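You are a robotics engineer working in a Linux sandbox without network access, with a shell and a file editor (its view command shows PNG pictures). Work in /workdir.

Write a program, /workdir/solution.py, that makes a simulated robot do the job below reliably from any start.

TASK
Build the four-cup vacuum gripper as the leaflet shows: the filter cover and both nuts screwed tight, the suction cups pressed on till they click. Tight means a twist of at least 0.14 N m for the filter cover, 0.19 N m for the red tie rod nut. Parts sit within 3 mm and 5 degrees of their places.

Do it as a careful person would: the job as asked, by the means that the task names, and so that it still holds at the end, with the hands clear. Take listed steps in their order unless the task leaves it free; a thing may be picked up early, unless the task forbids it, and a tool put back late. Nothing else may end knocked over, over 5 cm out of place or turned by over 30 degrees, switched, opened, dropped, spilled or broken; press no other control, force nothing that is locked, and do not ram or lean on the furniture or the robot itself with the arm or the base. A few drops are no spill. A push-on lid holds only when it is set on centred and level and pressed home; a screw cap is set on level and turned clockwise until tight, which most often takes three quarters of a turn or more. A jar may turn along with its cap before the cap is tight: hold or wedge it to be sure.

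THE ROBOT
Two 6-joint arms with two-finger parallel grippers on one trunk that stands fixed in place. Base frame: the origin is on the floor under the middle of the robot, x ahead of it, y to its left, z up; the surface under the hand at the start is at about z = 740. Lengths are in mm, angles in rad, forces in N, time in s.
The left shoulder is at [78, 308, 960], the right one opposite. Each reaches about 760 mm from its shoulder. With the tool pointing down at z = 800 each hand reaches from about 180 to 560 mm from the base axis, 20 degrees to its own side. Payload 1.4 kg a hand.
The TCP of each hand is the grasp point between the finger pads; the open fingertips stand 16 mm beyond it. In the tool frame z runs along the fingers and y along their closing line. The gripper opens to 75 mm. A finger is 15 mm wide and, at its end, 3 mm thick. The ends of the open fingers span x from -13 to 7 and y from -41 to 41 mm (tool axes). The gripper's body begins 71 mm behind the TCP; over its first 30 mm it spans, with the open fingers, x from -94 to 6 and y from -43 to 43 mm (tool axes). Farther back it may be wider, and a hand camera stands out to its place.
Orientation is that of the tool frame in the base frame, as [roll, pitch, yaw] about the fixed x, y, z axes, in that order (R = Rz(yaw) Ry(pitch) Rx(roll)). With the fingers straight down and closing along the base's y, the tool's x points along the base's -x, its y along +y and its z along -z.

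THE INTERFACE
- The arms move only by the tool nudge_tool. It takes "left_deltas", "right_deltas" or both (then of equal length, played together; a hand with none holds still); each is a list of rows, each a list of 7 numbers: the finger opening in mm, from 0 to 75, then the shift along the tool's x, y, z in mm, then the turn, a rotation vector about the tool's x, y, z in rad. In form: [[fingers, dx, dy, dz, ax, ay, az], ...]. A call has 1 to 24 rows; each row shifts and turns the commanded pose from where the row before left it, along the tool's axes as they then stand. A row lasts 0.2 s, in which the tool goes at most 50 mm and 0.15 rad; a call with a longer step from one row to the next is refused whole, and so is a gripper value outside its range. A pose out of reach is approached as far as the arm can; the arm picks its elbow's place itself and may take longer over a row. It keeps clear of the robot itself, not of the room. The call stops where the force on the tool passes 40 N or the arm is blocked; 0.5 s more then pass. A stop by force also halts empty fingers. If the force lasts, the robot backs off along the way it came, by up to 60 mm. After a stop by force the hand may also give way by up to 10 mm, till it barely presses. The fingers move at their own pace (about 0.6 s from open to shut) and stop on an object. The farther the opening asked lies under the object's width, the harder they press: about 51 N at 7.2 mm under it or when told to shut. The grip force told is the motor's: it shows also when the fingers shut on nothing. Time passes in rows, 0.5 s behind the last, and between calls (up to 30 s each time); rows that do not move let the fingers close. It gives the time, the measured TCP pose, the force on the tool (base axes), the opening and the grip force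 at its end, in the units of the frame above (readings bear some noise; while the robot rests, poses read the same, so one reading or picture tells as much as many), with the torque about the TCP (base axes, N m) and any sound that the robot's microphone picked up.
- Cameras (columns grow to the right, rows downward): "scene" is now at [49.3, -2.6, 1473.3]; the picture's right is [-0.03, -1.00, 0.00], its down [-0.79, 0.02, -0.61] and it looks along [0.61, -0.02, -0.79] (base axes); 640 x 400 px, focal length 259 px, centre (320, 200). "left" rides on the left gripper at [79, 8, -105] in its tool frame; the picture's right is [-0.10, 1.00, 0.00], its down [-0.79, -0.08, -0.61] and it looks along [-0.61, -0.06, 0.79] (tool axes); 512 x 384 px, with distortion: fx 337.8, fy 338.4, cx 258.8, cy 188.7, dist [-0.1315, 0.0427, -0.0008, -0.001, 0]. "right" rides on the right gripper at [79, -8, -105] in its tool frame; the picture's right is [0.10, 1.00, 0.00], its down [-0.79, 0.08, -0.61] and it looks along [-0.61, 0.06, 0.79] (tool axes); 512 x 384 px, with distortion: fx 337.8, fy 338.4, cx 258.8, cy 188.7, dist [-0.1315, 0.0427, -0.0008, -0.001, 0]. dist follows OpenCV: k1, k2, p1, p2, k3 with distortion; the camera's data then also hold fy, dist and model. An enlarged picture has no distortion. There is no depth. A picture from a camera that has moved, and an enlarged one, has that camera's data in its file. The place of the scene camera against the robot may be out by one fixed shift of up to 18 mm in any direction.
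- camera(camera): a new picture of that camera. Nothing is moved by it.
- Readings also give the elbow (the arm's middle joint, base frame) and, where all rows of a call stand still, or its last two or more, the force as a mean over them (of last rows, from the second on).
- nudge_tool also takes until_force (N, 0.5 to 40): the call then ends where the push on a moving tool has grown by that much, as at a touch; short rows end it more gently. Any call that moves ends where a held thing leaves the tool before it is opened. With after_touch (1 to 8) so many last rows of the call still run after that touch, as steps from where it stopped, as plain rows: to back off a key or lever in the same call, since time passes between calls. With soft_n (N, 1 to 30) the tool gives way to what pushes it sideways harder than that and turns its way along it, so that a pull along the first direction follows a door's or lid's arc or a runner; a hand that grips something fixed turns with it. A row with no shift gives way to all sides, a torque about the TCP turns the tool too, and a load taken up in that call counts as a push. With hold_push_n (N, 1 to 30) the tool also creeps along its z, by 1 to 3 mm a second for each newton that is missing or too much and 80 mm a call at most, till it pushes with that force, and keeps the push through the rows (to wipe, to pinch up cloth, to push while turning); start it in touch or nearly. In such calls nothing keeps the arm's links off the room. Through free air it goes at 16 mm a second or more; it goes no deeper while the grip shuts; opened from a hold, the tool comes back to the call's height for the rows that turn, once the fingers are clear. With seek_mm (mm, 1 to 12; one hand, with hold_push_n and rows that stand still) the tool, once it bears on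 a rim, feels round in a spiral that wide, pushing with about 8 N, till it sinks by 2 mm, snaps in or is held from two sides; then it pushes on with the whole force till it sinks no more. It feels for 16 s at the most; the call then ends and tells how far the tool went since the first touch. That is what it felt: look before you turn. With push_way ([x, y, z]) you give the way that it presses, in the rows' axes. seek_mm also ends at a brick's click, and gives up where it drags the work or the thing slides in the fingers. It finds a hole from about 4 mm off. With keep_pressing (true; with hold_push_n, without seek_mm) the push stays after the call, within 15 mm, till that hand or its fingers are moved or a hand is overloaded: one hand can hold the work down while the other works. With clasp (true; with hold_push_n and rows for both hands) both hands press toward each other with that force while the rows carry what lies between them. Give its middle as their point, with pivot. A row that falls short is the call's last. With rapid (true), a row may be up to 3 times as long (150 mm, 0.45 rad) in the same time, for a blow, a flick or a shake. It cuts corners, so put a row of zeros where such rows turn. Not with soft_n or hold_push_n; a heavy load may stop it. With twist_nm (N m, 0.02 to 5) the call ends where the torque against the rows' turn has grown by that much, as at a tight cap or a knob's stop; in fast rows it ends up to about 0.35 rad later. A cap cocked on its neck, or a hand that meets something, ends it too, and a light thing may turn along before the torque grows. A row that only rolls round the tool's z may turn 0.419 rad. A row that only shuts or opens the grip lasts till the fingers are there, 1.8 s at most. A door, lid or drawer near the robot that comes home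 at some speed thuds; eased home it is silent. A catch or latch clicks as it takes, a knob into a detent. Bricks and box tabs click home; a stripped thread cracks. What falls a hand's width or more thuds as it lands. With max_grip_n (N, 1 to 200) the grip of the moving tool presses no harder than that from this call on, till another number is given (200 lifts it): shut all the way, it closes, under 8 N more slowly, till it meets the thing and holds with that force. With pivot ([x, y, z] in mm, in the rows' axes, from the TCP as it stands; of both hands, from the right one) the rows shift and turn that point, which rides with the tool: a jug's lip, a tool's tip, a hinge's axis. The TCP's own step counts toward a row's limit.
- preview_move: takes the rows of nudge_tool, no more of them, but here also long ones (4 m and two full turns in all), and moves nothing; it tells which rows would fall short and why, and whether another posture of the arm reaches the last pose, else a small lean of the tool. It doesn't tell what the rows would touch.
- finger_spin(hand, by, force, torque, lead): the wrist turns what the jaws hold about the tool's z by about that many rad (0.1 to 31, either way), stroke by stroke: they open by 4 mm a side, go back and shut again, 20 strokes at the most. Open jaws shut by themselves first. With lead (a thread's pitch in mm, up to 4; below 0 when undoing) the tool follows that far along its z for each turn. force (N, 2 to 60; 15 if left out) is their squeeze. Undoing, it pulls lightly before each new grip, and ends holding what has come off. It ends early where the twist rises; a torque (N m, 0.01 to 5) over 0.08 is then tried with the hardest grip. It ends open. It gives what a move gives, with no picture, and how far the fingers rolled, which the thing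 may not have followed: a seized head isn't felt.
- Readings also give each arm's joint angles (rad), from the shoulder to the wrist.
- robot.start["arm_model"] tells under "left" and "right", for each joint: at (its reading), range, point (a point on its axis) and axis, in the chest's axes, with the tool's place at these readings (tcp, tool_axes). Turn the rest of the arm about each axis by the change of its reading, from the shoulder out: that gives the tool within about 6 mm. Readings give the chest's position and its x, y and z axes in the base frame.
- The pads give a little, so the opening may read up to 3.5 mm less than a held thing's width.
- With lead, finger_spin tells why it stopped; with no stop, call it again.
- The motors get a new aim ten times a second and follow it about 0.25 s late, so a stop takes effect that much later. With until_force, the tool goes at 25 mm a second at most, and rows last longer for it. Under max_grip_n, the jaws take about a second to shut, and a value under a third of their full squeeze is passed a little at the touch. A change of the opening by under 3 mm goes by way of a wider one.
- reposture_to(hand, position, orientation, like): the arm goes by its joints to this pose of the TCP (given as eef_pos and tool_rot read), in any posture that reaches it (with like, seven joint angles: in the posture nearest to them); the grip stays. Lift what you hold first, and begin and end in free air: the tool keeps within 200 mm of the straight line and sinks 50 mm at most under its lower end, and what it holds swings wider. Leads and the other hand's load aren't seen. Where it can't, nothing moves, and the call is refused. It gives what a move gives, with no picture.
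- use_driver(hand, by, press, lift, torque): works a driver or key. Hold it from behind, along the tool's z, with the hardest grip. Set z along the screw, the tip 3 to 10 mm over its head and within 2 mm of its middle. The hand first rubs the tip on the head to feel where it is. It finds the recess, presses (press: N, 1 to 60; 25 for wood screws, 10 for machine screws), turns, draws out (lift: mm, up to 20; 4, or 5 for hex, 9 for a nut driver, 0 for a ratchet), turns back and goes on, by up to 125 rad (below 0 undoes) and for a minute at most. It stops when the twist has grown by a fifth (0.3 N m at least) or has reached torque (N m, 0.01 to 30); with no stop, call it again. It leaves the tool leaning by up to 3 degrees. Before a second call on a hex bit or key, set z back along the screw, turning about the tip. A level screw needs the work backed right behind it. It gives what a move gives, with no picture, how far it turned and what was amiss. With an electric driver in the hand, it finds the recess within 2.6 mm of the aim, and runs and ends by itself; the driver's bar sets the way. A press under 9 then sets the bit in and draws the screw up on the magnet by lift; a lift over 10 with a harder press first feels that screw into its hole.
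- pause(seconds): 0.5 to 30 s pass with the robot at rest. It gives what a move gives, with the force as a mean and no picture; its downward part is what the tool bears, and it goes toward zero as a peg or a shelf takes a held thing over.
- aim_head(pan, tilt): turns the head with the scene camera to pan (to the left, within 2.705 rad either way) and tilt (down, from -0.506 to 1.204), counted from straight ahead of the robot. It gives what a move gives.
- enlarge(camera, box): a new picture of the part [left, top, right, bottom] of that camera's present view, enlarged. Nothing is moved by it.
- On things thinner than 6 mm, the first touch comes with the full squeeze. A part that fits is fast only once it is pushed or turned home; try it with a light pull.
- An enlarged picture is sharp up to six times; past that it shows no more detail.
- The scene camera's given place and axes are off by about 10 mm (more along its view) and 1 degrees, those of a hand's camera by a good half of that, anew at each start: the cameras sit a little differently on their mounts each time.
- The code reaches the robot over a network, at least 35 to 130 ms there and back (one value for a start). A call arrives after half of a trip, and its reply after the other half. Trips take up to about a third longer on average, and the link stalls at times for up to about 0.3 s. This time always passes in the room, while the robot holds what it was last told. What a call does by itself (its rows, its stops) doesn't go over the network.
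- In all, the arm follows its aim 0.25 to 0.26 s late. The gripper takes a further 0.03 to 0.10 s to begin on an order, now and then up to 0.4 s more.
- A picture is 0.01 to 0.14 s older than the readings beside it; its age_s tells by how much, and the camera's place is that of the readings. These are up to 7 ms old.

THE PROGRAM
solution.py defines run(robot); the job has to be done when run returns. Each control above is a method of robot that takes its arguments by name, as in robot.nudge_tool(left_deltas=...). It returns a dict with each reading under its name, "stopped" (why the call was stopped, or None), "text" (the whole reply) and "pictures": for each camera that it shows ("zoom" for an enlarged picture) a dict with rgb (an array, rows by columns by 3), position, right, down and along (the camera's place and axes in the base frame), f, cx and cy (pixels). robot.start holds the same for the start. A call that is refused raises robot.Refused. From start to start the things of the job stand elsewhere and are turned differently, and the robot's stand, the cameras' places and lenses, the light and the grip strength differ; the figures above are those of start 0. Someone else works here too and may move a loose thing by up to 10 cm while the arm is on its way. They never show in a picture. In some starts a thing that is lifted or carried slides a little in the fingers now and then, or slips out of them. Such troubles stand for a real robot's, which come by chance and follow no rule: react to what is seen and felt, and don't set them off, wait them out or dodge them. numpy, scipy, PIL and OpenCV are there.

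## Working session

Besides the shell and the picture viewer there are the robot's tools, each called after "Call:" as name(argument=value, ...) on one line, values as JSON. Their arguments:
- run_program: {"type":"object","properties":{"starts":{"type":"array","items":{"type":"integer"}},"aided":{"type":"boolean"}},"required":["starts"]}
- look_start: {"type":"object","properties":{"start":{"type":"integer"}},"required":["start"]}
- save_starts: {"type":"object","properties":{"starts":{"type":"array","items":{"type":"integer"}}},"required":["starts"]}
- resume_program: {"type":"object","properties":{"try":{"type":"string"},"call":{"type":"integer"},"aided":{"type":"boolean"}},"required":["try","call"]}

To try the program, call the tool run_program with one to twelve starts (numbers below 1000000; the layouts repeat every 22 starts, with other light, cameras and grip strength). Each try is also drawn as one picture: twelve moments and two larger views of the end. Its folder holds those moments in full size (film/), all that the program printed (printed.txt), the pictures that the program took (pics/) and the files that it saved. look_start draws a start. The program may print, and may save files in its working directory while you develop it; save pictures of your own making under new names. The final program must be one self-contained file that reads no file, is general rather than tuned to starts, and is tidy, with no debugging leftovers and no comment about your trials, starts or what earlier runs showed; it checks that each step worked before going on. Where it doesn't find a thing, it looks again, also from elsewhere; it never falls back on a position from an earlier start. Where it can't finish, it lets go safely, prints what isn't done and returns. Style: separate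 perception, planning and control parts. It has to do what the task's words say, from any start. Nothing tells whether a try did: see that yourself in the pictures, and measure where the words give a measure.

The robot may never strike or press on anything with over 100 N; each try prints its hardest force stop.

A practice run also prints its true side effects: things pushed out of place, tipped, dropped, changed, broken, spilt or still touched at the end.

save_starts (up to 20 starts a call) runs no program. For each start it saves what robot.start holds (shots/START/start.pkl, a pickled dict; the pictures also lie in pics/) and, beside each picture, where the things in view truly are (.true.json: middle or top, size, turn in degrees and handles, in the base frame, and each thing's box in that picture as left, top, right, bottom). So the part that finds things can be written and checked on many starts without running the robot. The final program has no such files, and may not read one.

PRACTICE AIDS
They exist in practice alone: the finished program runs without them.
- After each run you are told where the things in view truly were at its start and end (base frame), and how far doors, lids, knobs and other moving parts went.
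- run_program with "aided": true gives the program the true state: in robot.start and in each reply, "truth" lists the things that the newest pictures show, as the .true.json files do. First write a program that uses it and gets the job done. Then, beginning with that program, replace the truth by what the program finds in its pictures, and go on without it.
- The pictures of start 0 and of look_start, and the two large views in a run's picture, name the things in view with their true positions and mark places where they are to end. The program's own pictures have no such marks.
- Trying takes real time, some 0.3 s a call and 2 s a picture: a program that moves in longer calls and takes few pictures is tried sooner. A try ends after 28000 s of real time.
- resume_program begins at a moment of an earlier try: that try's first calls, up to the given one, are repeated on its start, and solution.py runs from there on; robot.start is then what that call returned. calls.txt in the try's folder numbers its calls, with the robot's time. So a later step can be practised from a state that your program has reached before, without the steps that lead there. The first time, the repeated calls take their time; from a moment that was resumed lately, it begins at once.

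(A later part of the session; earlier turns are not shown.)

Call:
run_program(starts=[23,37,31,36,24,26,35,30,38,22,25,41], aided=true)

```text
start 23: the program ran to its end; ended at 2143 s after 1189 calls; force stops 0; side effects: none; picture: runs/025_start23/film.png
truly, at the start (base frame, mm): gripper flange middle [559.0, 63.0, 796.0], turned -95.0 degrees; filter element middle [333.0, 490.0, 753.0], turned 87.0 degrees; spacer tube middle [345.0, 111.0, 762.0], turned -88.0 degrees; spacer tube middle [403.0, 65.0, 762.0], turned 156.0 degrees; carrier bar middle [497.0, 403.0, 766.0], turned -14.0 degrees; keeper bar middle [555.0, 316.0, 752.0], turned 173.0 degrees; coil spring middle [516.0, -72.0, 750.0], turned -95.0 degrees; cup plunger middle [317.0, -60.0, 770.0], turned 98.0 degrees; coil spring middle [537.0, -114.0, 750.0], turned 27.0 degrees; cup plunger middle [401.0, -48.0, 770.0], turned -140.0 degrees; coil spring middle [750.0, -222.0, 750.0], turned -152.0 degrees; cup plunger middle [656.0, -394.0, 770.0], turned -171.0 degrees; coil spring middle [482.0, -435.0, 750.0], turned 128.0 degrees; cup plunger middle [403.0, -345.0, 778.0], turned 27.0 degrees; filter cover middle [443.0, 164.0, 752.0], turned -50.0 degrees; red tie rod nut middle [567.0, -74.0, 755.0], turned -179.0 degrees
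truly, at the end (base frame, mm): gripper flange middle [367.0, 122.0, 796.0], turned -112.0 degrees; spacer tube middle [397.0, 195.0, 774.0], turned 151.0 degrees; spacer tube middle [337.0, 47.0, 774.0], turned -9.0 degrees; carrier bar middle [367.0, 121.0, 814.0], turned 68.0 degrees; keeper bar middle [367.0, 122.0, 836.0], turned -112.0 degrees; cup plunger middle [351.0, 84.0, 823.0], turned 113.0 degrees; cup plunger middle [382.0, 158.0, 823.0], turned -123.0 degrees; cup plunger middle [412.0, 233.0, 823.0], turned -170.0 degrees; filter cover middle [367.0, 122.0, 780.0], turned -77.0 degrees; red tie rod nut middle [337.0, 48.0, 855.0], turned 134.0 degrees; red tie rod nut middle [397.0, 196.0, 855.0], turned 20.0 degrees; suction cup middle [412.0, 233.0, 858.0], turned 31.0 degrees; suction cup middle [322.0, 10.0, 858.0], turned 31.0 degrees; suction cup middle [351.0, 84.0, 858.0], turned 161.0 degrees; suction cup middle [382.0, 158.0, 858.0], turned 95.0 degrees
Setback: the suction cup does not lie in the fingers as it should.
The vacuum gripper is built.

start 37: the program ran to its end; ended at 2637 s after 1534 calls; force stops 0; side effects: none; picture: runs/025_start37/film.png
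truly, at the start (base frame, mm): gripper flange middle [575.0, 127.0, 796.0], turned -150.0 degrees; filter element middle [448.0, 305.0, 761.0], turned -25.0 degrees; spacer tube middle [341.0, 183.0, 762.0], turned 25.0 degrees; spacer tube middle [430.0, 162.0, 762.0], turned -136.0 degrees; carrier bar middle [509.0, 589.0, 763.0], turned 57.0 degrees; keeper bar middle [604.0, 397.0, 752.0], turned -164.0 degrees; coil spring middle [665.0, -8.0, 750.0], turned -64.0 degrees; cup plunger middle [388.0, -64.0, 770.0], turned 51.0 degrees; coil spring middle [473.0, -75.0, 750.0], turned -179.0 degrees; cup plunger middle [434.0, -45.0, 770.0], turned -110.0 degrees; coil spring middle [519.0, -216.0, 758.0], turned -4.0 degrees; cup plunger middle [418.0, -302.0, 778.0], turned -155.0 degrees; coil spring middle [742.0, -268.0, 750.0], turned 54.0 degrees; cup plunger middle [565.0, -426.0, 770.0], turned -3.0 degrees; filter cover middle [393.0, 73.0, 752.0], turned -114.0 degrees; red tie rod nut middle [645.0, -109.0, 755.0], turned 177.0 degrees
truly, at the end (base frame, mm): gripper flange middle [357.0, 171.0, 796.0], turned 96.0 degrees; filter element middle [357.0, 171.0, 773.0], turned -29.0 degrees; spacer tube middle [365.0, 91.0, 774.0], turned -23.0 degrees; spacer tube middle [349.0, 250.0, 774.0], turned -31.0 degrees; carrier bar middle [357.0, 170.0, 814.0], turned -84.0 degrees; keeper bar middle [356.0, 171.0, 836.0], turned 96.0 degrees; coil spring middle [345.0, 289.0, 816.0], turned 57.0 degrees; cup plunger middle [352.0, 210.0, 823.0], turned 110.0 degrees; coil spring middle [352.0, 210.0, 816.0], turned 156.0 degrees; cup plunger middle [361.0, 131.0, 823.0], turned 83.0 degrees; coil spring middle [361.0, 131.0, 816.0], turned 59.0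 degrees; coil spring middle [370.0, 51.0, 816.0], turned 22.0 degrees; cup plunger middle [369.0, 51.0, 823.0], turned 72.0 degrees; filter cover middle [357.0, 171.0, 780.0], turned -119.0 degrees; red tie rod nut middle [365.0, 91.0, 855.0], turned 162.0 degrees; red tie rod nut middle [349.0, 250.0, 855.0], turned 60.0 degrees
Setback: the suction cup is not where it was.
Setback: the spacer has slipped out of the fingers.
Setback: the arm was stopped on its way: stopped in row 8 (left hand): the held thing left the tool; the commanded pose is now the measured one.
Setback: the spring has slipped out of the fingers.
Setback: the arm was stopped on its way: stopped in row 1 (left hand): the held thing left the tool; the commanded pose is now the measured one.
Setback: the spring does not go into its place.
Setback: the spring does not go into its place.
The vacuum gripper is built.

start 31: the program ran to its end; ended at 2932 s after 1585 calls; force stops 0; side effects: none; picture: runs/025_start31/film.png
truly, at the start (base frame, mm): gripper flange middle [473.0, 42.0, 796.0], turned 20.0 degrees; filter element middle [390.0, 274.0, 761.0], turned -81.0 degrees; spacer tube middle [470.0, 532.0, 762.0], turned 76.0 degrees; spacer tube middle [679.0, 71.0, 762.0], turned 51.0 degrees; carrier bar middle [460.0, 399.0, 766.0], turned -3.0 degrees; keeper bar middle [648.0, 260.0, 744.0], turned -88.0 degrees; cup plunger middle [376.0, -171.0, 778.0], turned -44.0 degrees; coil spring middle [320.0, -225.0, 750.0], turned -33.0 degrees; cup plunger middle [635.0, -245.0, 778.0], turned -157.0 degrees; coil spring middle [343.0, -375.0, 750.0], turned -56.0 degrees; cup plunger middle [383.0, -94.0, 770.0], turned -171.0 degrees; coil spring middle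 [612.0, -85.0, 750.0], turned 94.0 degrees; cup plunger middle [410.0, -261.0, 778.0], turned 61.0 degrees; filter cover middle [414.0, 161.0, 752.0], turned 93.0 degrees; red tie rod nut middle [327.0, 5.0, 755.0], turned -122.0 degrees; red tie rod nut middle [700.0, -223.0, 755.0], turned 18.0 degrees
truly, at the end (base frame, mm): gripper flange middle [361.0, 48.0, 796.0], turned -118.0 degrees; filter element middle [361.0, 48.0, 773.0], turned -87.0 degrees; spacer tube middle [323.0, -23.0, 774.0], turned 104.0 degrees; carrier bar middle [362.0, 48.0, 814.0], turned 62.0 degrees; keeper bar middle [361.0, 47.0, 836.0], turned -118.0 degrees; cup plunger middle [343.0, 12.0, 823.0], turned 1.0 degrees; cup plunger middle [418.0, 153.0, 811.0], turned -7.0 degrees; cup plunger middle [380.0, 83.0, 823.0], turned -53.0 degrees; coil spring middle [394.0, 185.0, 750.0], turned 62.0 degrees; filter cover middle [361.0, 48.0, 780.0], turned 100.0 degrees; red tie rod nut middle [399.0, 118.0, 855.0], turned 28.0 degrees; red tie rod nut middle [323.0, -23.0, 855.0], turned 106.0 degrees; suction cup middle [343.0, 12.0, 858.0], turned -155.0 degrees; suction cup middle [380.0, 83.0, 858.0], turned 155.0 degrees; suction cup middle [659.0, -170.0, 752.0], turned 96.0 degrees; suction cup middle [349.0, 545.0, 752.0], turned 7.0 degrees
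Setback: the plunger does not go into its place.
Setback: the plunger does not lie in the fingers as it should.
Setback: the flange is not where it was.
Setback: the suction cup does not go into its place.
Setback: the suction cup does not go into its place.
This step has failed too often.
Setback: the suction cup is not where it was.
Not done: suction cup, suction cup.

start 36: the program ran to its end; ended at 2184 s after 1154 calls; force stops 0; side effects: none; picture: runs/025_start36/film.png
truly, at the start (base frame, mm): gripper flange middle [525.0, 12.0, 796.0], turned 87.0 degrees; filter element middle [366.0, 80.0, 753.0], turned 151.0 degrees; spacer tube middle [409.0, 111.0, 762.0], turned -52.0 degrees; spacer tube middle [480.0, 301.0, 770.0], turned 145.0 degrees; carrier bar middle [486.0, 464.0, 763.0], turned 28.0 degrees; keeper bar middle [661.0, 107.0, 744.0], turned 94.0 degrees; cup plunger middle [436.0, 25.0, 770.0], turned 62.0 degrees; coil spring middle [323.0, -251.0, 750.0], turned 68.0 degrees; cup plunger middle [600.0, -239.0, 778.0], turned -130.0 degrees; coil spring middle [405.0, -290.0, 758.0], turned -31.0 degrees; coil spring middle [330.0, -360.0, 750.0], turned 107.0 degrees; cup plunger middle [458.0, -393.0, 778.0], turned -9.0 degrees; filter cover middle [425.0, 287.0, 760.0], turned 53.0 degrees; red tie rod nut middle [603.0, -144.0, 755.0], turned 153.0 degrees; red tie rod nut middle [739.0, -387.0, 755.0], turned 159.0 degrees; suction cup middle [346.0, -91.0, 752.0], turned 44.0 degrees
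truly, at the end (base frame, mm): gripper flange middle [374.0, -71.0, 796.0], turned 115.0 degrees; filter element middle [374.0, -71.0, 773.0], turned 11.0 degrees; spacer tube middle [340.0, 2.0, 774.0], turned -100.0 degrees; spacer tube middle [408.0, -143.0, 774.0], turned 174.0 degrees; carrier bar middle [374.0, -71.0, 814.0], turned -65.0 degrees; keeper bar middle [374.0, -70.0, 836.0], turned -65.0 degrees; coil spring middle [425.0, -179.0, 816.0], turned -178.0 degrees; cup plunger middle [357.0, -35.0, 823.0], turned 108.0 degrees; filter cover middle [374.0, -71.0, 780.0], turned 138.0 degrees; red tie rod nut middle [340.0, 2.0, 855.0], turned 106.0 degrees; red tie rod nut middle [408.0, -143.0, 855.0], turned -143.0 degrees; suction cup middle [357.0, -35.0, 858.0], turned 178.0 degrees; suction cup middle [425.0, -179.0, 858.0], turned 86.0 degrees; suction cup middle [323.0, 38.0, 858.0], turned -163.0 degrees; suction cup middle [390.0, -107.0, 858.0], turned 162.0 degrees
Setback: the carrier bar has slipped out of the fingers.
The vacuum gripper is built.

start 24: the program ran to its end; ended at 2302 s after 1220 calls; force stops 0; side effects: none; picture: runs/025_start24/film.png
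truly, at the start (base frame, mm): gripper flange middle [486.0, 67.0, 796.0], turned -92.0 degrees; filter element middle [296.0, 188.0, 753.0], turned -68.0 degrees; spacer tube middle [638.0, 262.0, 762.0], turned -132.0 degrees; carrier bar middle [480.0, 465.0, 766.0], turned 18.0 degrees; keeper bar middle [581.0, 76.0, 744.0], turned 92.0 degrees; coil spring middle [575.0, -276.0, 758.0], turned 162.0 degrees; cup plunger middle [503.0, -341.0, 778.0], turned -1.0 degrees; coil spring middle [440.0, -300.0, 758.0], turned -83.0 degrees; cup plunger middle [571.0, -164.0, 778.0], turned -179.0 degrees; coil spring middle [317.0, -391.0, 749.0], turned 178.0 degrees; cup plunger middle [357.0, -163.0, 758.0], turned 6.0 degrees; coil spring middle [627.0, -58.0, 750.0], turned -88.0 degrees; cup plunger middle [440.0, -384.0, 770.0], turned -42.0 degrees; filter cover middle [319.0, 75.0, 752.0], turned -43.0 degrees; red tie rod nut middle [405.0, -67.0, 755.0], turned 96.0 degrees; red tie rod nut middle [474.0, -197.0, 763.0], turned -68.0 degrees
truly, at the end (base frame, mm): gripper flange middle [336.0, 53.0, 796.0], turned -127.0 degrees; filter element middle [336.0, 54.0, 773.0], turned -76.0 degrees; spacer tube middle [385.0, 117.0, 774.0], turned -104.0 degrees; carrier bar middle [336.0, 53.0, 814.0], turned 53.0 degrees; keeper bar middle [337.0, 53.0, 836.0], turned -127.0 degrees; coil spring middle [360.0, 85.0, 816.0], turned -168.0 degrees; coil spring middle [407.0, 149.0, 816.0], turned 25.0 degrees; cup plunger middle [407.0, 149.0, 823.0], turned -49.0 degrees; filter cover middle [336.0, 53.0, 780.0], turned -51.0 degrees; red tie rod nut middle [384.0, 117.0, 855.0], turned -109.0 degrees; red tie rod nut middle [289.0, -11.0, 855.0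], turned -84.0 degrees; suction cup middle [360.0, 85.0, 858.0], turned 146.0 degrees; suction cup middle [265.0, -43.0, 858.0], turned -1.0 degrees; suction cup middle [312.0, 21.0, 858.0], turned -52.0 degrees; suction cup middle [407.0, 149.0, 858.0], turned 100.0 degrees; parts board middle [446.0, 363.0, 751.0], turned -91.0 degrees
Setback: the arm was stopped on its way: stopped in row 7 (left hand): the held thing left the tool; the commanded pose is now the measured one.
The vacuum gripper is built.

start 26: the program ran to its end; ended at 2158 s after 1260 calls; force stops 0; side effects: none; picture: runs/025_start26/film.png
truly, at the start (base frame, mm): gripper flange middle [602.0, -65.0, 796.0], turned 96.0 degrees; filter element middle [422.0, 204.0, 761.0], turned -100.0 degrees; spacer tube middle [693.0, -21.0, 762.0], turned -172.0 degrees; spacer tube middle [373.0, 67.0, 762.0], turned -177.0 degrees; carrier bar middle [500.0, 401.0, 764.0], turned 134.0 degrees; keeper bar middle [463.0, 261.0, 752.0], turned 0.0 degrees; coil spring middle [425.0, 16.0, 750.0], turned 125.0 degrees; cup plunger middle [394.0, -460.0, 778.0], turned -112.0 degrees; coil spring middle [336.0, -399.0, 750.0], turned 9.0 degrees; cup plunger middle [501.0, -231.0, 770.0], turned -109.0 degrees; coil spring middle [477.0, -391.0, 758.0], turned -124.0 degrees; cup plunger middle [475.0, -77.0, 770.0], turned -163.0 degrees; coil spring middle [684.0, -346.0, 750.0], turned 83.0 degrees; cup plunger middle [391.0, -149.0, 770.0], turned -30.0 degrees; filter cover middle [505.0, 97.0, 752.0], turned -96.0 degrees; red tie rod nut middle [716.0, -415.0, 755.0], turned 137.0 degrees
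truly, at the end (base frame, mm): gripper flange middle [359.0, 23.0, 796.0], turned 53.0 degrees; filter element middle [359.0, 23.0, 773.0], turned -142.0 degrees; spacer tube middle [312.0, -40.0, 774.0], turned 91.0 degrees; carrier bar middle [359.0, 24.0, 814.0], turned -127.0 degrees; keeper bar middle [359.0, 24.0, 836.0], turned 53.0 degrees; coil spring middle [287.0, -72.0, 816.0], turned -71.0 degrees; cup plunger middle [383.0, 56.0, 823.0], turned 11.0 degrees; filter cover middle [359.0, 23.0, 780.0], turned -171.0 degrees; red tie rod nut middle [311.0, -41.0, 855.0], turned -41.0 degrees; red tie rod nut middle [408.0, 87.0, 855.0], turned 91.0 degrees; suction cup middle [383.0, 56.0, 858.0], turned 89.0 degrees; suction cup middle [286.0, -72.0, 858.0], turned -140.0 degrees; suction cup middle [335.0, -9.0, 858.0], turned 4.0 degrees; suction cup middle [432.0, 119.0, 858.0], turned -152.0 degrees
Setback: the filter element is not where it was.
Setback: the spacer is not where it was.
Setback: the spacer is not where it was.
The vacuum gripper is built.

start 35: the program ran to its end; ended at 2164 s after 1213 calls; force stops 0; side effects: none; picture: runs/025_start35/film.png
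truly, at the start (base frame, mm): gripper flange middle [504.0, -8.0, 796.0], turned -91.0 degrees; filter element middle [549.0, 160.0, 753.0], turned -31.0 degrees; spacer tube middle [325.0, 2.0, 762.0], turned -42.0 degrees; spacer tube middle [595.0, 24.0, 762.0], turned -86.0 degrees; carrier bar middle [480.0, 435.0, 766.0], turned 147.0 degrees; keeper bar middle [430.0, 316.0, 752.0], turned 1.0 degrees; coil spring middle [492.0, -497.0, 750.0], turned -132.0 degrees; cup plunger middle [377.0, -14.0, 770.0], turned 152.0 degrees; coil spring middle [489.0, -374.0, 758.0], turned 155.0 degrees; cup plunger middle [402.0, -89.0, 770.0], turned 129.0 degrees; coil spring middle [280.0, -114.0, 750.0], turned -101.0 degrees; cup plunger middle [544.0, -510.0, 770.0], turned 129.0 degrees; cup plunger middle [567.0, -231.0, 778.0], turned 151.0 degrees; filter cover middle [616.0, 135.0, 752.0], turned 82.0 degrees; red tie rod nut middle [512.0, -204.0, 763.0], turned -42.0 degrees; red tie rod nut middle [340.0, -138.0, 755.0], turned 72.0 degrees
truly, at the end (base frame, mm): gripper flange middle [310.0, 70.0, 796.0], turned -121.0 degrees; filter element middle [310.0, 69.0, 773.0], turned -135.0 degrees; spacer tube middle [269.0, 1.0, 774.0], turned 30.0 degrees; carrier bar middle [309.0, 70.0, 814.0], turned 59.0 degrees; keeper bar middle [309.0, 69.0, 836.0], turned -121.0 degrees; filter cover middle [310.0, 70.0, 780.0], turned -64.0 degrees; red tie rod nut middle [269.0, 1.0, 855.0], turned 120.0 degrees; red tie rod nut middle [351.0, 138.0, 855.0], turned -109.0 degrees; suction cup middle [329.0, 104.0, 858.0], turned -140.0 degrees; suction cup middle [371.0, 172.0, 858.0], turned 154.0 degrees; suction cup middle [289.0, 35.0, 858.0],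 turned -21.0 degrees; suction cup middle [248.0, -33.0, 858.0], turned 83.0 degrees
Setback: the arm was stopped on its way: stopped in row 11 (right hand): the held thing left the tool; the commanded pose is now the measured one.
Setback: the suction cup does not lie in the fingers as it should.
The vacuum gripper is built.

start 30: the program ran to its end; ended at 2657 s after 1544 calls; force stops 1, the hardest at 58 N; side effects: vg flange on the floor; vg filter on the floor; vg bowl on the floor; vg spacer0 on the floor; vg nut0 on the floor; vg spacer1 on the floor; picture: runs/025_start30/film.png
truly, at the start (base frame, mm): gripper flange middle [479.0, 87.0, 796.0], turned -101.0 degrees; filter element middle [669.0, 332.0, 753.0], turned -24.0 degrees; spacer tube middle [638.0, 277.0, 762.0], turned 133.0 degrees; spacer tube middle [405.0, 237.0, 762.0], turned 16.0 degrees; carrier bar middle [387.0, 536.0, 765.0], turned 164.0 degrees; keeper bar middle [620.0, 393.0, 750.0], turned 2.0 degrees; coil spring middle [585.0, 216.0, 750.0], turned -173.0 degrees; coil spring middle [644.0, 25.0, 750.0], turned 135.0 degrees; cup plunger middle [366.0, -44.0, 770.0], turned -178.0 degrees; coil spring middle [563.0, -191.0, 758.0], turned 64.0 degrees; cup plunger middle [517.0, -94.0, 778.0], turned 137.0 degrees; coil spring middle [283.0, -173.0, 749.0], turned -86.0 degrees; cup plunger middle [517.0, -392.0, 770.0], turned -168.0 degrees; filter cover middle [519.0, 330.0, 760.0], turned -90.0 degrees; red tie rod nut middle [394.0, -399.0, 755.0], turned 163.0 degrees; red tie rod nut middle [466.0, -415.0, 755.0], turned -3.0 degrees
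truly, at the end (base frame, mm): gripper flange middle [153.0, -467.0, 36.0], turned 102.0 degrees; filter element middle [133.0, -471.0, 42.0], turned 105.0 degrees; spacer tube middle [115.0, -384.0, 44.0], turned 111.0 degrees; carrier bar middle [168.0, -463.0, 31.0], turned -79.0 degrees; keeper bar middle [191.0, -460.0, 24.0], turned 102.0 degrees; coil spring middle [-1224.0, 3617.0, 9.0], turned 53.0 degrees; filter cover middle [138.0, -470.0, 41.0], turned 93.0 degrees; suction cup middle [294.0, -34.0, 752.0], turned 56.0 degrees; parts board middle [447.0, 407.0, 751.0], turned -90.0 degrees
Setback: the spring is not where it was.
Setback: the nut does not get tight.
Setback: the flange is not where it was.
Setback: the suction cup is not where it was.
Setback: the flange, a board or the leaflet is not in view.
Setback: the flange, a board or the leaflet is not in view.
Setback: the flange, a board or the leaflet is not in view.
Setback: the flange, a board or the leaflet is not in view.
This step has failed too often.
Not done: suction cup.

start 38: the program ran to its end; ended at 2286 s after 1236 calls; force stops 0; side effects: none; picture: runs/025_start38/film.png
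truly, at the start (base frame, mm): gripper flange middle [420.0, 76.0, 796.0], turned 90.0 degrees; spacer tube middle [629.0, 31.0, 762.0], turned -87.0 degrees; spacer tube middle [338.0, 199.0, 762.0], turned -111.0 degrees; carrier bar middle [527.0, 519.0, 764.0], turned 126.0 degrees; keeper bar middle [481.0, 384.0, 752.0], turned -12.0 degrees; coil spring middle [532.0, -316.0, 758.0], turned 34.0 degrees; cup plunger middle [290.0, -406.0, 770.0], turned -105.0 degrees; coil spring middle [482.0, -116.0, 749.0], turned -5.0 degrees; cup plunger middle [586.0, -232.0, 778.0], turned -36.0 degrees; coil spring middle [512.0, -426.0, 750.0], turned -96.0 degrees; cup plunger middle [393.0, -96.0, 750.0], turned -1.0 degrees; coil spring middle [378.0, -56.0, 750.0], turned 56.0 degrees; cup plunger middle [316.0, -31.0, 749.0], turned 28.0 degrees; filter cover middle [552.0, 97.0, 752.0], turned -152.0 degrees; red tie rod nut middle [293.0, 142.0, 755.0], turned 178.0 degrees; red tie rod nut middle [455.0, -71.0, 755.0], turned 112.0 degrees
truly, at the end (base frame, mm): gripper flange middle [351.0, 31.0, 796.0], turned 48.0 degrees; spacer tube middle [298.0, -28.0, 774.0], turned 11.0 degrees; spacer tube middle [405.0, 90.0, 774.0], turned 110.0 degrees; carrier bar middle [351.0, 31.0, 814.0], turned 48.0 degrees; keeper bar middle [351.0, 31.0, 836.0], turned 48.0 degrees; coil spring middle [325.0, 2.0, 816.0], turned 18.0 degrees; coil spring middle [271.0, -58.0, 816.0], turned -18.0 degrees; cup plunger middle [270.0, -58.0, 823.0], turned 126.0 degrees; coil spring middle [378.0, 61.0, 816.0], turned -24.0 degrees; cup plunger middle [432.0, 120.0, 823.0], turned 171.0 degrees; filter cover middle [351.0, 31.0, 780.0], turned -28.0 degrees;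 red tie rod nut middle [405.0, 90.0, 855.0], turned -69.0 degrees; red tie rod nut middle [297.0, -28.0, 855.0], turned 94.0 degrees; suction cup middle [432.0, 120.0, 858.0], turned -75.0 degrees; suction cup middle [378.0, 60.0, 858.0], turned -22.0 degrees; suction cup middle [270.0, -58.0, 858.0], turned 143.0 degrees
Setback: the plunger does not go into its place.
The vacuum gripper is built.

start 22: the program ran to its end; ended at 2084 s after 1128 calls; force stops 0; side effects: none; picture: runs/025_start22/film.png
truly, at the start (base frame, mm): gripper flange middle [449.0, -29.0, 796.0], turned -165.0 degrees; filter element middle [622.0, 58.0, 753.0], turned -39.0 degrees; spacer tube middle [571.0, 125.0, 762.0], turned 28.0 degrees; spacer tube middle [487.0, 123.0, 762.0], turned -123.0 degrees; carrier bar middle [525.0, 474.0, 763.0], turned -43.0 degrees; keeper bar middle [475.0, 332.0, 752.0], turned 176.0 degrees; coil spring middle [695.0, -357.0, 750.0], turned -87.0 degrees; cup plunger middle [433.0, -136.0, 770.0], turned -142.0 degrees; coil spring middle [389.0, 81.0, 750.0], turned -13.0 degrees; cup plunger middle [278.0, -405.0, 770.0], turned -85.0 degrees; coil spring middle [304.0, -65.0, 750.0], turned 106.0 degrees; cup plunger middle [297.0, -280.0, 770.0], turned 113.0 degrees; coil spring middle [338.0, -439.0, 758.0], turned 68.0 degrees; cup plunger middle [477.0, -484.0, 770.0], turned 157.0 degrees; filter cover middle [292.0, 153.0, 752.0], turned -176.0 degrees; red tie rod nut middle [290.0, -200.0, 755.0], turned -68.0 degrees
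truly, at the end (base frame, mm): gripper flange middle [306.0, 118.0, 796.0], turned 81.0 degrees; filter element middle [306.0, 118.0, 773.0], turned -79.0 degrees; spacer tube middle [293.0, 39.0, 774.0], turned -140.0 degrees; spacer tube middle [319.0, 197.0, 774.0], turned -126.0 degrees; carrier bar middle [306.0, 118.0, 814.0], turned -99.0 degrees; keeper bar middle [306.0, 118.0, 836.0], turned 81.0 degrees; coil spring middle [312.0, 158.0, 816.0], turned -135.0 degrees; filter cover middle [306.0, 118.0, 780.0], turned 125.0 degrees; red tie rod nut middle [293.0, 39.0, 855.0], turned 20.0 degrees; red tie rod nut middle [319.0, 197.0, 855.0], turned -66.0 degrees; suction cup middle [299.0, 78.0, 858.0], turned 165.0 degrees; suction cup middle [312.0, 157.0, 858.0], turned 169.0 degrees; suction cup middle [287.0, 0.0, 858.0], turned -86.0 degrees; suction cup middle [325.0, 236.0, 858.0], turned 98.0 degrees; parts board middle [447.0, -355.0, 754.0], turned -90.0 degrees
The vacuum gripper is built.

start 25: the program ran to its end; ended at 914 s after 586 calls; force stops 0; side effects: none; picture: runs/025_start25/film.png
truly, at the start (base frame, mm): gripper flange middle [547.0, 50.0, 796.0], turned -90.0 degrees; filter element middle [447.0, 548.0, 753.0], turned 22.0 degrees; spacer tube middle [696.0, 62.0, 762.0], turned -7.0 degrees; spacer tube middle [540.0, 561.0, 762.0], turned 101.0 degrees; carrier bar middle [500.0, 439.0, 766.0], turned -1.0 degrees; keeper bar middle [404.0, 266.0, 752.0], turned 66.0 degrees; coil spring middle [457.0, -88.0, 750.0], turned 137.0 degrees; cup plunger middle [629.0, 69.0, 770.0], turned -28.0 degrees; coil spring middle [298.0, -92.0, 750.0], turned 137.0 degrees; cup plunger middle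 [646.0, -50.0, 770.0], turned -52.0 degrees; coil spring middle [432.0, -178.0, 758.0], turned -169.0 degrees; cup plunger middle [413.0, -249.0, 778.0], turned 145.0 degrees; coil spring middle [364.0, -325.0, 758.0], turned -141.0 degrees; cup plunger middle [527.0, -384.0, 770.0], turned -2.0 degrees; filter cover middle [515.0, 189.0, 752.0], turned 41.0 degrees; red tie rod nut middle [373.0, -38.0, 755.0], turned 166.0 degrees
truly, at the end (base frame, mm): gripper flange middle [366.0, -24.0, 796.0], turned -90.0 degrees; filter element middle [366.0, -24.0, 773.0], turned -21.0 degrees; spacer tube middle [696.0, 62.0, 762.0], turned -7.0 degrees; spacer tube middle [540.0, 561.0, 762.0], turned 101.0 degrees; carrier bar middle [387.0, 83.0, 759.0], turned 165.0 degrees; keeper bar middle [404.0, 263.0, 752.0], turned 63.0 degrees; coil spring middle [457.0, -88.0, 750.0], turned 137.0 degrees; cup plunger middle [629.0, 69.0, 770.0], turned -28.0 degrees; coil spring middle [298.0, -92.0, 750.0], turned 137.0 degrees; cup plunger middle [646.0, -50.0, 770.0], turned -52.0 degrees; coil spring middle [432.0, -178.0, 758.0], turned -169.0 degrees; cup plunger middle [413.0, -249.0, 778.0], turned 145.0 degrees; coil spring middle [364.0, -325.0, 758.0], turned -141.0 degrees; cup plunger middle [527.0, -384.0, 770.0], turned -2.0 degrees; filter cover middle [515.0, 189.0, 752.0], turned 41.0 degrees; red tie rod nut middle [459.0, 127.0, 755.0], turned -164.0 degrees
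Setback: the left camera does not recognise the table.
Setback: the left camera does not recognise the table.
Setback: the left camera does not recognise the table.
Setback: the left camera does not recognise the table.
Setback: the left camera does not recognise the table.
Setback: the flange does not stand where it should.
Setback: the filter element does not go into its place.
Setback: the filter element has not stayed in its place.
Setback: the filter element is not where it was.
Setback: the filter element is not where it was.
Setback: no way was found to handle the filter element.
Setback: no way was found to handle the filter element.
This step has failed too often.
Not done: filter element, filter cover, spacer, spacer, carrier bar, spring, spring, spring, spring, plunger, plunger, plunger, plunger, keeper bar, nut, nut, suction cup, suction cup, suction cup, suction cup.

start 41: the program ran to its end; ended at 2178 s after 1189 calls; force stops 0; side effects: none; picture: runs/025_start41/film.png
truly, at the start (base frame, mm): gripper flange middle [481.0, 108.0, 796.0], turned -82.0 degrees; filter element middle [631.0, 131.0, 753.0], turned -107.0 degrees; spacer tube middle [515.0, 286.0, 762.0], turned 163.0 degrees; spacer tube middle [447.0, 416.0, 770.0], turned 117.0 degrees; carrier bar middle [454.0, 583.0, 766.0], turned -164.0 degrees; keeper bar middle [491.0, 477.0, 752.0], turned 179.0 degrees; coil spring middle [627.0, 264.0, 750.0], turned 126.0 degrees; cup plunger middle [357.0, -77.0, 778.0], turned -3.0 degrees; cup plunger middle [308.0, -265.0, 778.0], turned -23.0 degrees; coil spring middle [333.0, 99.0, 750.0], turned 23.0 degrees; cup plunger middle [429.0, -326.0, 770.0], turned -108.0 degrees; coil spring middle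 [363.0, -15.0, 749.0], turned 0.0 degrees; cup plunger middle [473.0, -50.0, 778.0], turned -111.0 degrees; filter cover middle [322.0, 266.0, 752.0], turned -55.0 degrees; red tie rod nut middle [635.0, -113.0, 755.0], turned -36.0 degrees; red tie rod nut middle [378.0, 99.0, 755.0], turned 36.0 degrees
truly, at the end (base frame, mm): gripper flange middle [326.0, 73.0, 796.0], turned -126.0 degrees; spacer tube middle [373.0, 138.0, 774.0], turned 84.0 degrees; carrier bar middle [326.0, 74.0, 814.0], turned 54.0 degrees; keeper bar middle [325.0, 73.0, 836.0], turned 54.0 degrees; cup plunger middle [350.0, 106.0, 823.0], turned -63.0 degrees; coil spring middle [256.0, -24.0, 816.0], turned 157.0 degrees; filter cover middle [326.0, 73.0, 780.0], turned -63.0 degrees; red tie rod nut middle [279.0, 8.0, 855.0], turned 129.0 degrees; red tie rod nut middle [373.0, 138.0, 855.0], turned 55.0 degrees; suction cup middle [255.0, -24.0, 858.0], turned 149.0 degrees; suction cup middle [350.0, 106.0, 858.0], turned -140.0 degrees; suction cup middle [397.0, 171.0, 858.0], turned -174.0 degrees; suction cup middle [303.0, 41.0, 858.0], turned -136.0 degrees
Setback: the flange is not where it was.
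The vacuum gripper is built.
```

```bash
cd /workdir; cat tmp/lg.sh tmp/mv.sh; ls runs/025_start25 | head -20; grep -n "SETBACK\|calibrated\|SURVEY\|SITE" runs/025_start25/log.txt | cut -c1-220 | head -50
```

```text
#!/bin/bash
# lg.sh run from to : compact log lines between calls
awk -F'[][ ]' -v a=$2 -v b=$3 '$2>=a && $2<=b' runs/$1/log.txt | sed -E 's/ +/ /g; s/\[ /[/g; s/ \]/]/g; s/^\[([0-9]+) [0-9]+s\]/\1/' | cut -c1-${4:-170}
#!/bin/bash
awk -F'[][ ]' -v a=$2 -v b=$3 '$2>=a && $2<=b' runs/$1/moves.txt | sed -E "s/'push_way': [^}]*//; s/; the commanded pose.*//" | cut -c1-${4:-200}
calls.txt
film
film.png
log.txt
moves.txt
pics
printed.txt
solution.py
state_0302.pkl
state_0366.pkl
v0012_scan.jpg
v0012_scan.pkl
v0048_scan.jpg
v0048_scan.pkl
v0058_scan.jpg
v0058_scan.pkl
v0093_scan.jpg
v0093_scan.pkl
v0103_scan.jpg
v0103_scan.pkl
1:[12 5s] SURVEY missing [] TRUE[-19.4 -22.8   0. ] tilt0 yaw-90.0
2:[37 61s] calibrated 4 [5.8  7.06 4.57 6.34]
3:[37 61s] SETBACK the left camera does not recognise the table
4:[48 68s] SURVEY missing [] TRUE[-19.5 -23.2  -0. ] tilt0 yaw-90.0
5:[58 77s] SURVEY missing [] TRUE[-19.6 -23.2  -0. ] tilt0 yaw-90.0
6:[82 125s] calibrated 0 []
7:[82 125s] SETBACK the left camera does not recognise the table
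8:[93 129s] SURVEY missing [] TRUE[-19.5 -23.2  -0. ] tilt0 yaw-90.0
9:[103 138s] SURVEY missing [] TRUE[-19.5 -23.2  -0. ] tilt0 yaw-90.0
10:[128 190s] calibrated 4 [5.7  7.44 4.23 6.92]
11:[128 190s] SETBACK the left camera does not recognise the table
12:[139 197s] SURVEY missing [] TRUE[-19.5 -23.2  -0. ] tilt0 yaw-90.0
13:[149 204s] SURVEY missing [] TRUE[-19.5 -23.2  -0. ] tilt0 yaw-90.0
14:[174 255s] calibrated 4 [5.77 7.96 4.43 6.46]
15:[174 255s] SETBACK the left camera does not recognise the table
16:[185 262s] SURVEY missing [] TRUE[-19.5 -23.2  -0. ] tilt0 yaw-90.0
17:[195 271s] SURVEY missing [] TRUE[-19.5 -23.2  -0. ] tilt0 yaw-90.0
18:[220 326s] calibrated 3 [3.71 2.38 7.27]
19:[220 326s] SETBACK the left camera does not recognise the table
20:[231 333s] SURVEY missing [] TRUE[-19.5 -23.2  -0. ] tilt0 yaw-90.0
21:[241 342s] SURVEY missing [] TRUE[-19.5 -23.2  -0. ] tilt0 yaw-90.0
22:[266 393s] calibrated 7 [5.63 5.   3.22 4.27 5.76 5.67 4.83]
23:[291 440s] calibrated 9 [3.04 3.8  3.36 2.75 2.57 6.23 2.96 3.08 2.05]
24:[302 444s] SURVEY missing [] TRUE[-19.5 -23.2  -0. ] tilt0 yaw-90.0
26:[302 444s] SITE [380.   0. 740.] 90 ['nut']
42:[338 511s] SETBACK the flange does not stand where it should
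43:[349 517s] SURVEY missing [] TRUE[-15.6 -20.7  -0. ] tilt0 yaw-90.0
44:[349 517s] SITE [380.   0. 740.] 90 []
94:[443 704s] SETBACK the filter element does not go into its place
98:[465 729s] SURVEY missing [] TRUE[-15.9 -21.   -0. ] tilt0 yaw-90.0
113:[496 786s] SETBACK the filter element has not stayed in its place
114:[508 794s] SURVEY missing [] TRUE[-15.7 -20.2  -0. ] tilt0 yaw-90.0
117:[510 807s] SETBACK the filter element is not where it was
118:[521 812s] SURVEY missing [] TRUE[-15.7 -20.2  -0. ] tilt0 yaw-90.0
128:[541 858s] SETBACK the filter element is not where it was
129:[552 864s] SURVEY missing [('filter element', 1)] TRUE[-15.7 -20.1  -0. ] tilt0 yaw-90.0
130:[562 874s] SURVEY missing [('filter element', 1)] TRUE[-15.7 -20.1  -0. ] tilt0 yaw-90.0
132:[575 908s] SETBACK no way was found to handle the filter element
133:[586 914s] SURVEY missing [] TRUE[-15.7 -20.1  -0. ] tilt0 yaw-90.0
135:[586 914s] SETBACK no way was found to handle the filter element
```

View /workdir/runs/025_start25/film.png

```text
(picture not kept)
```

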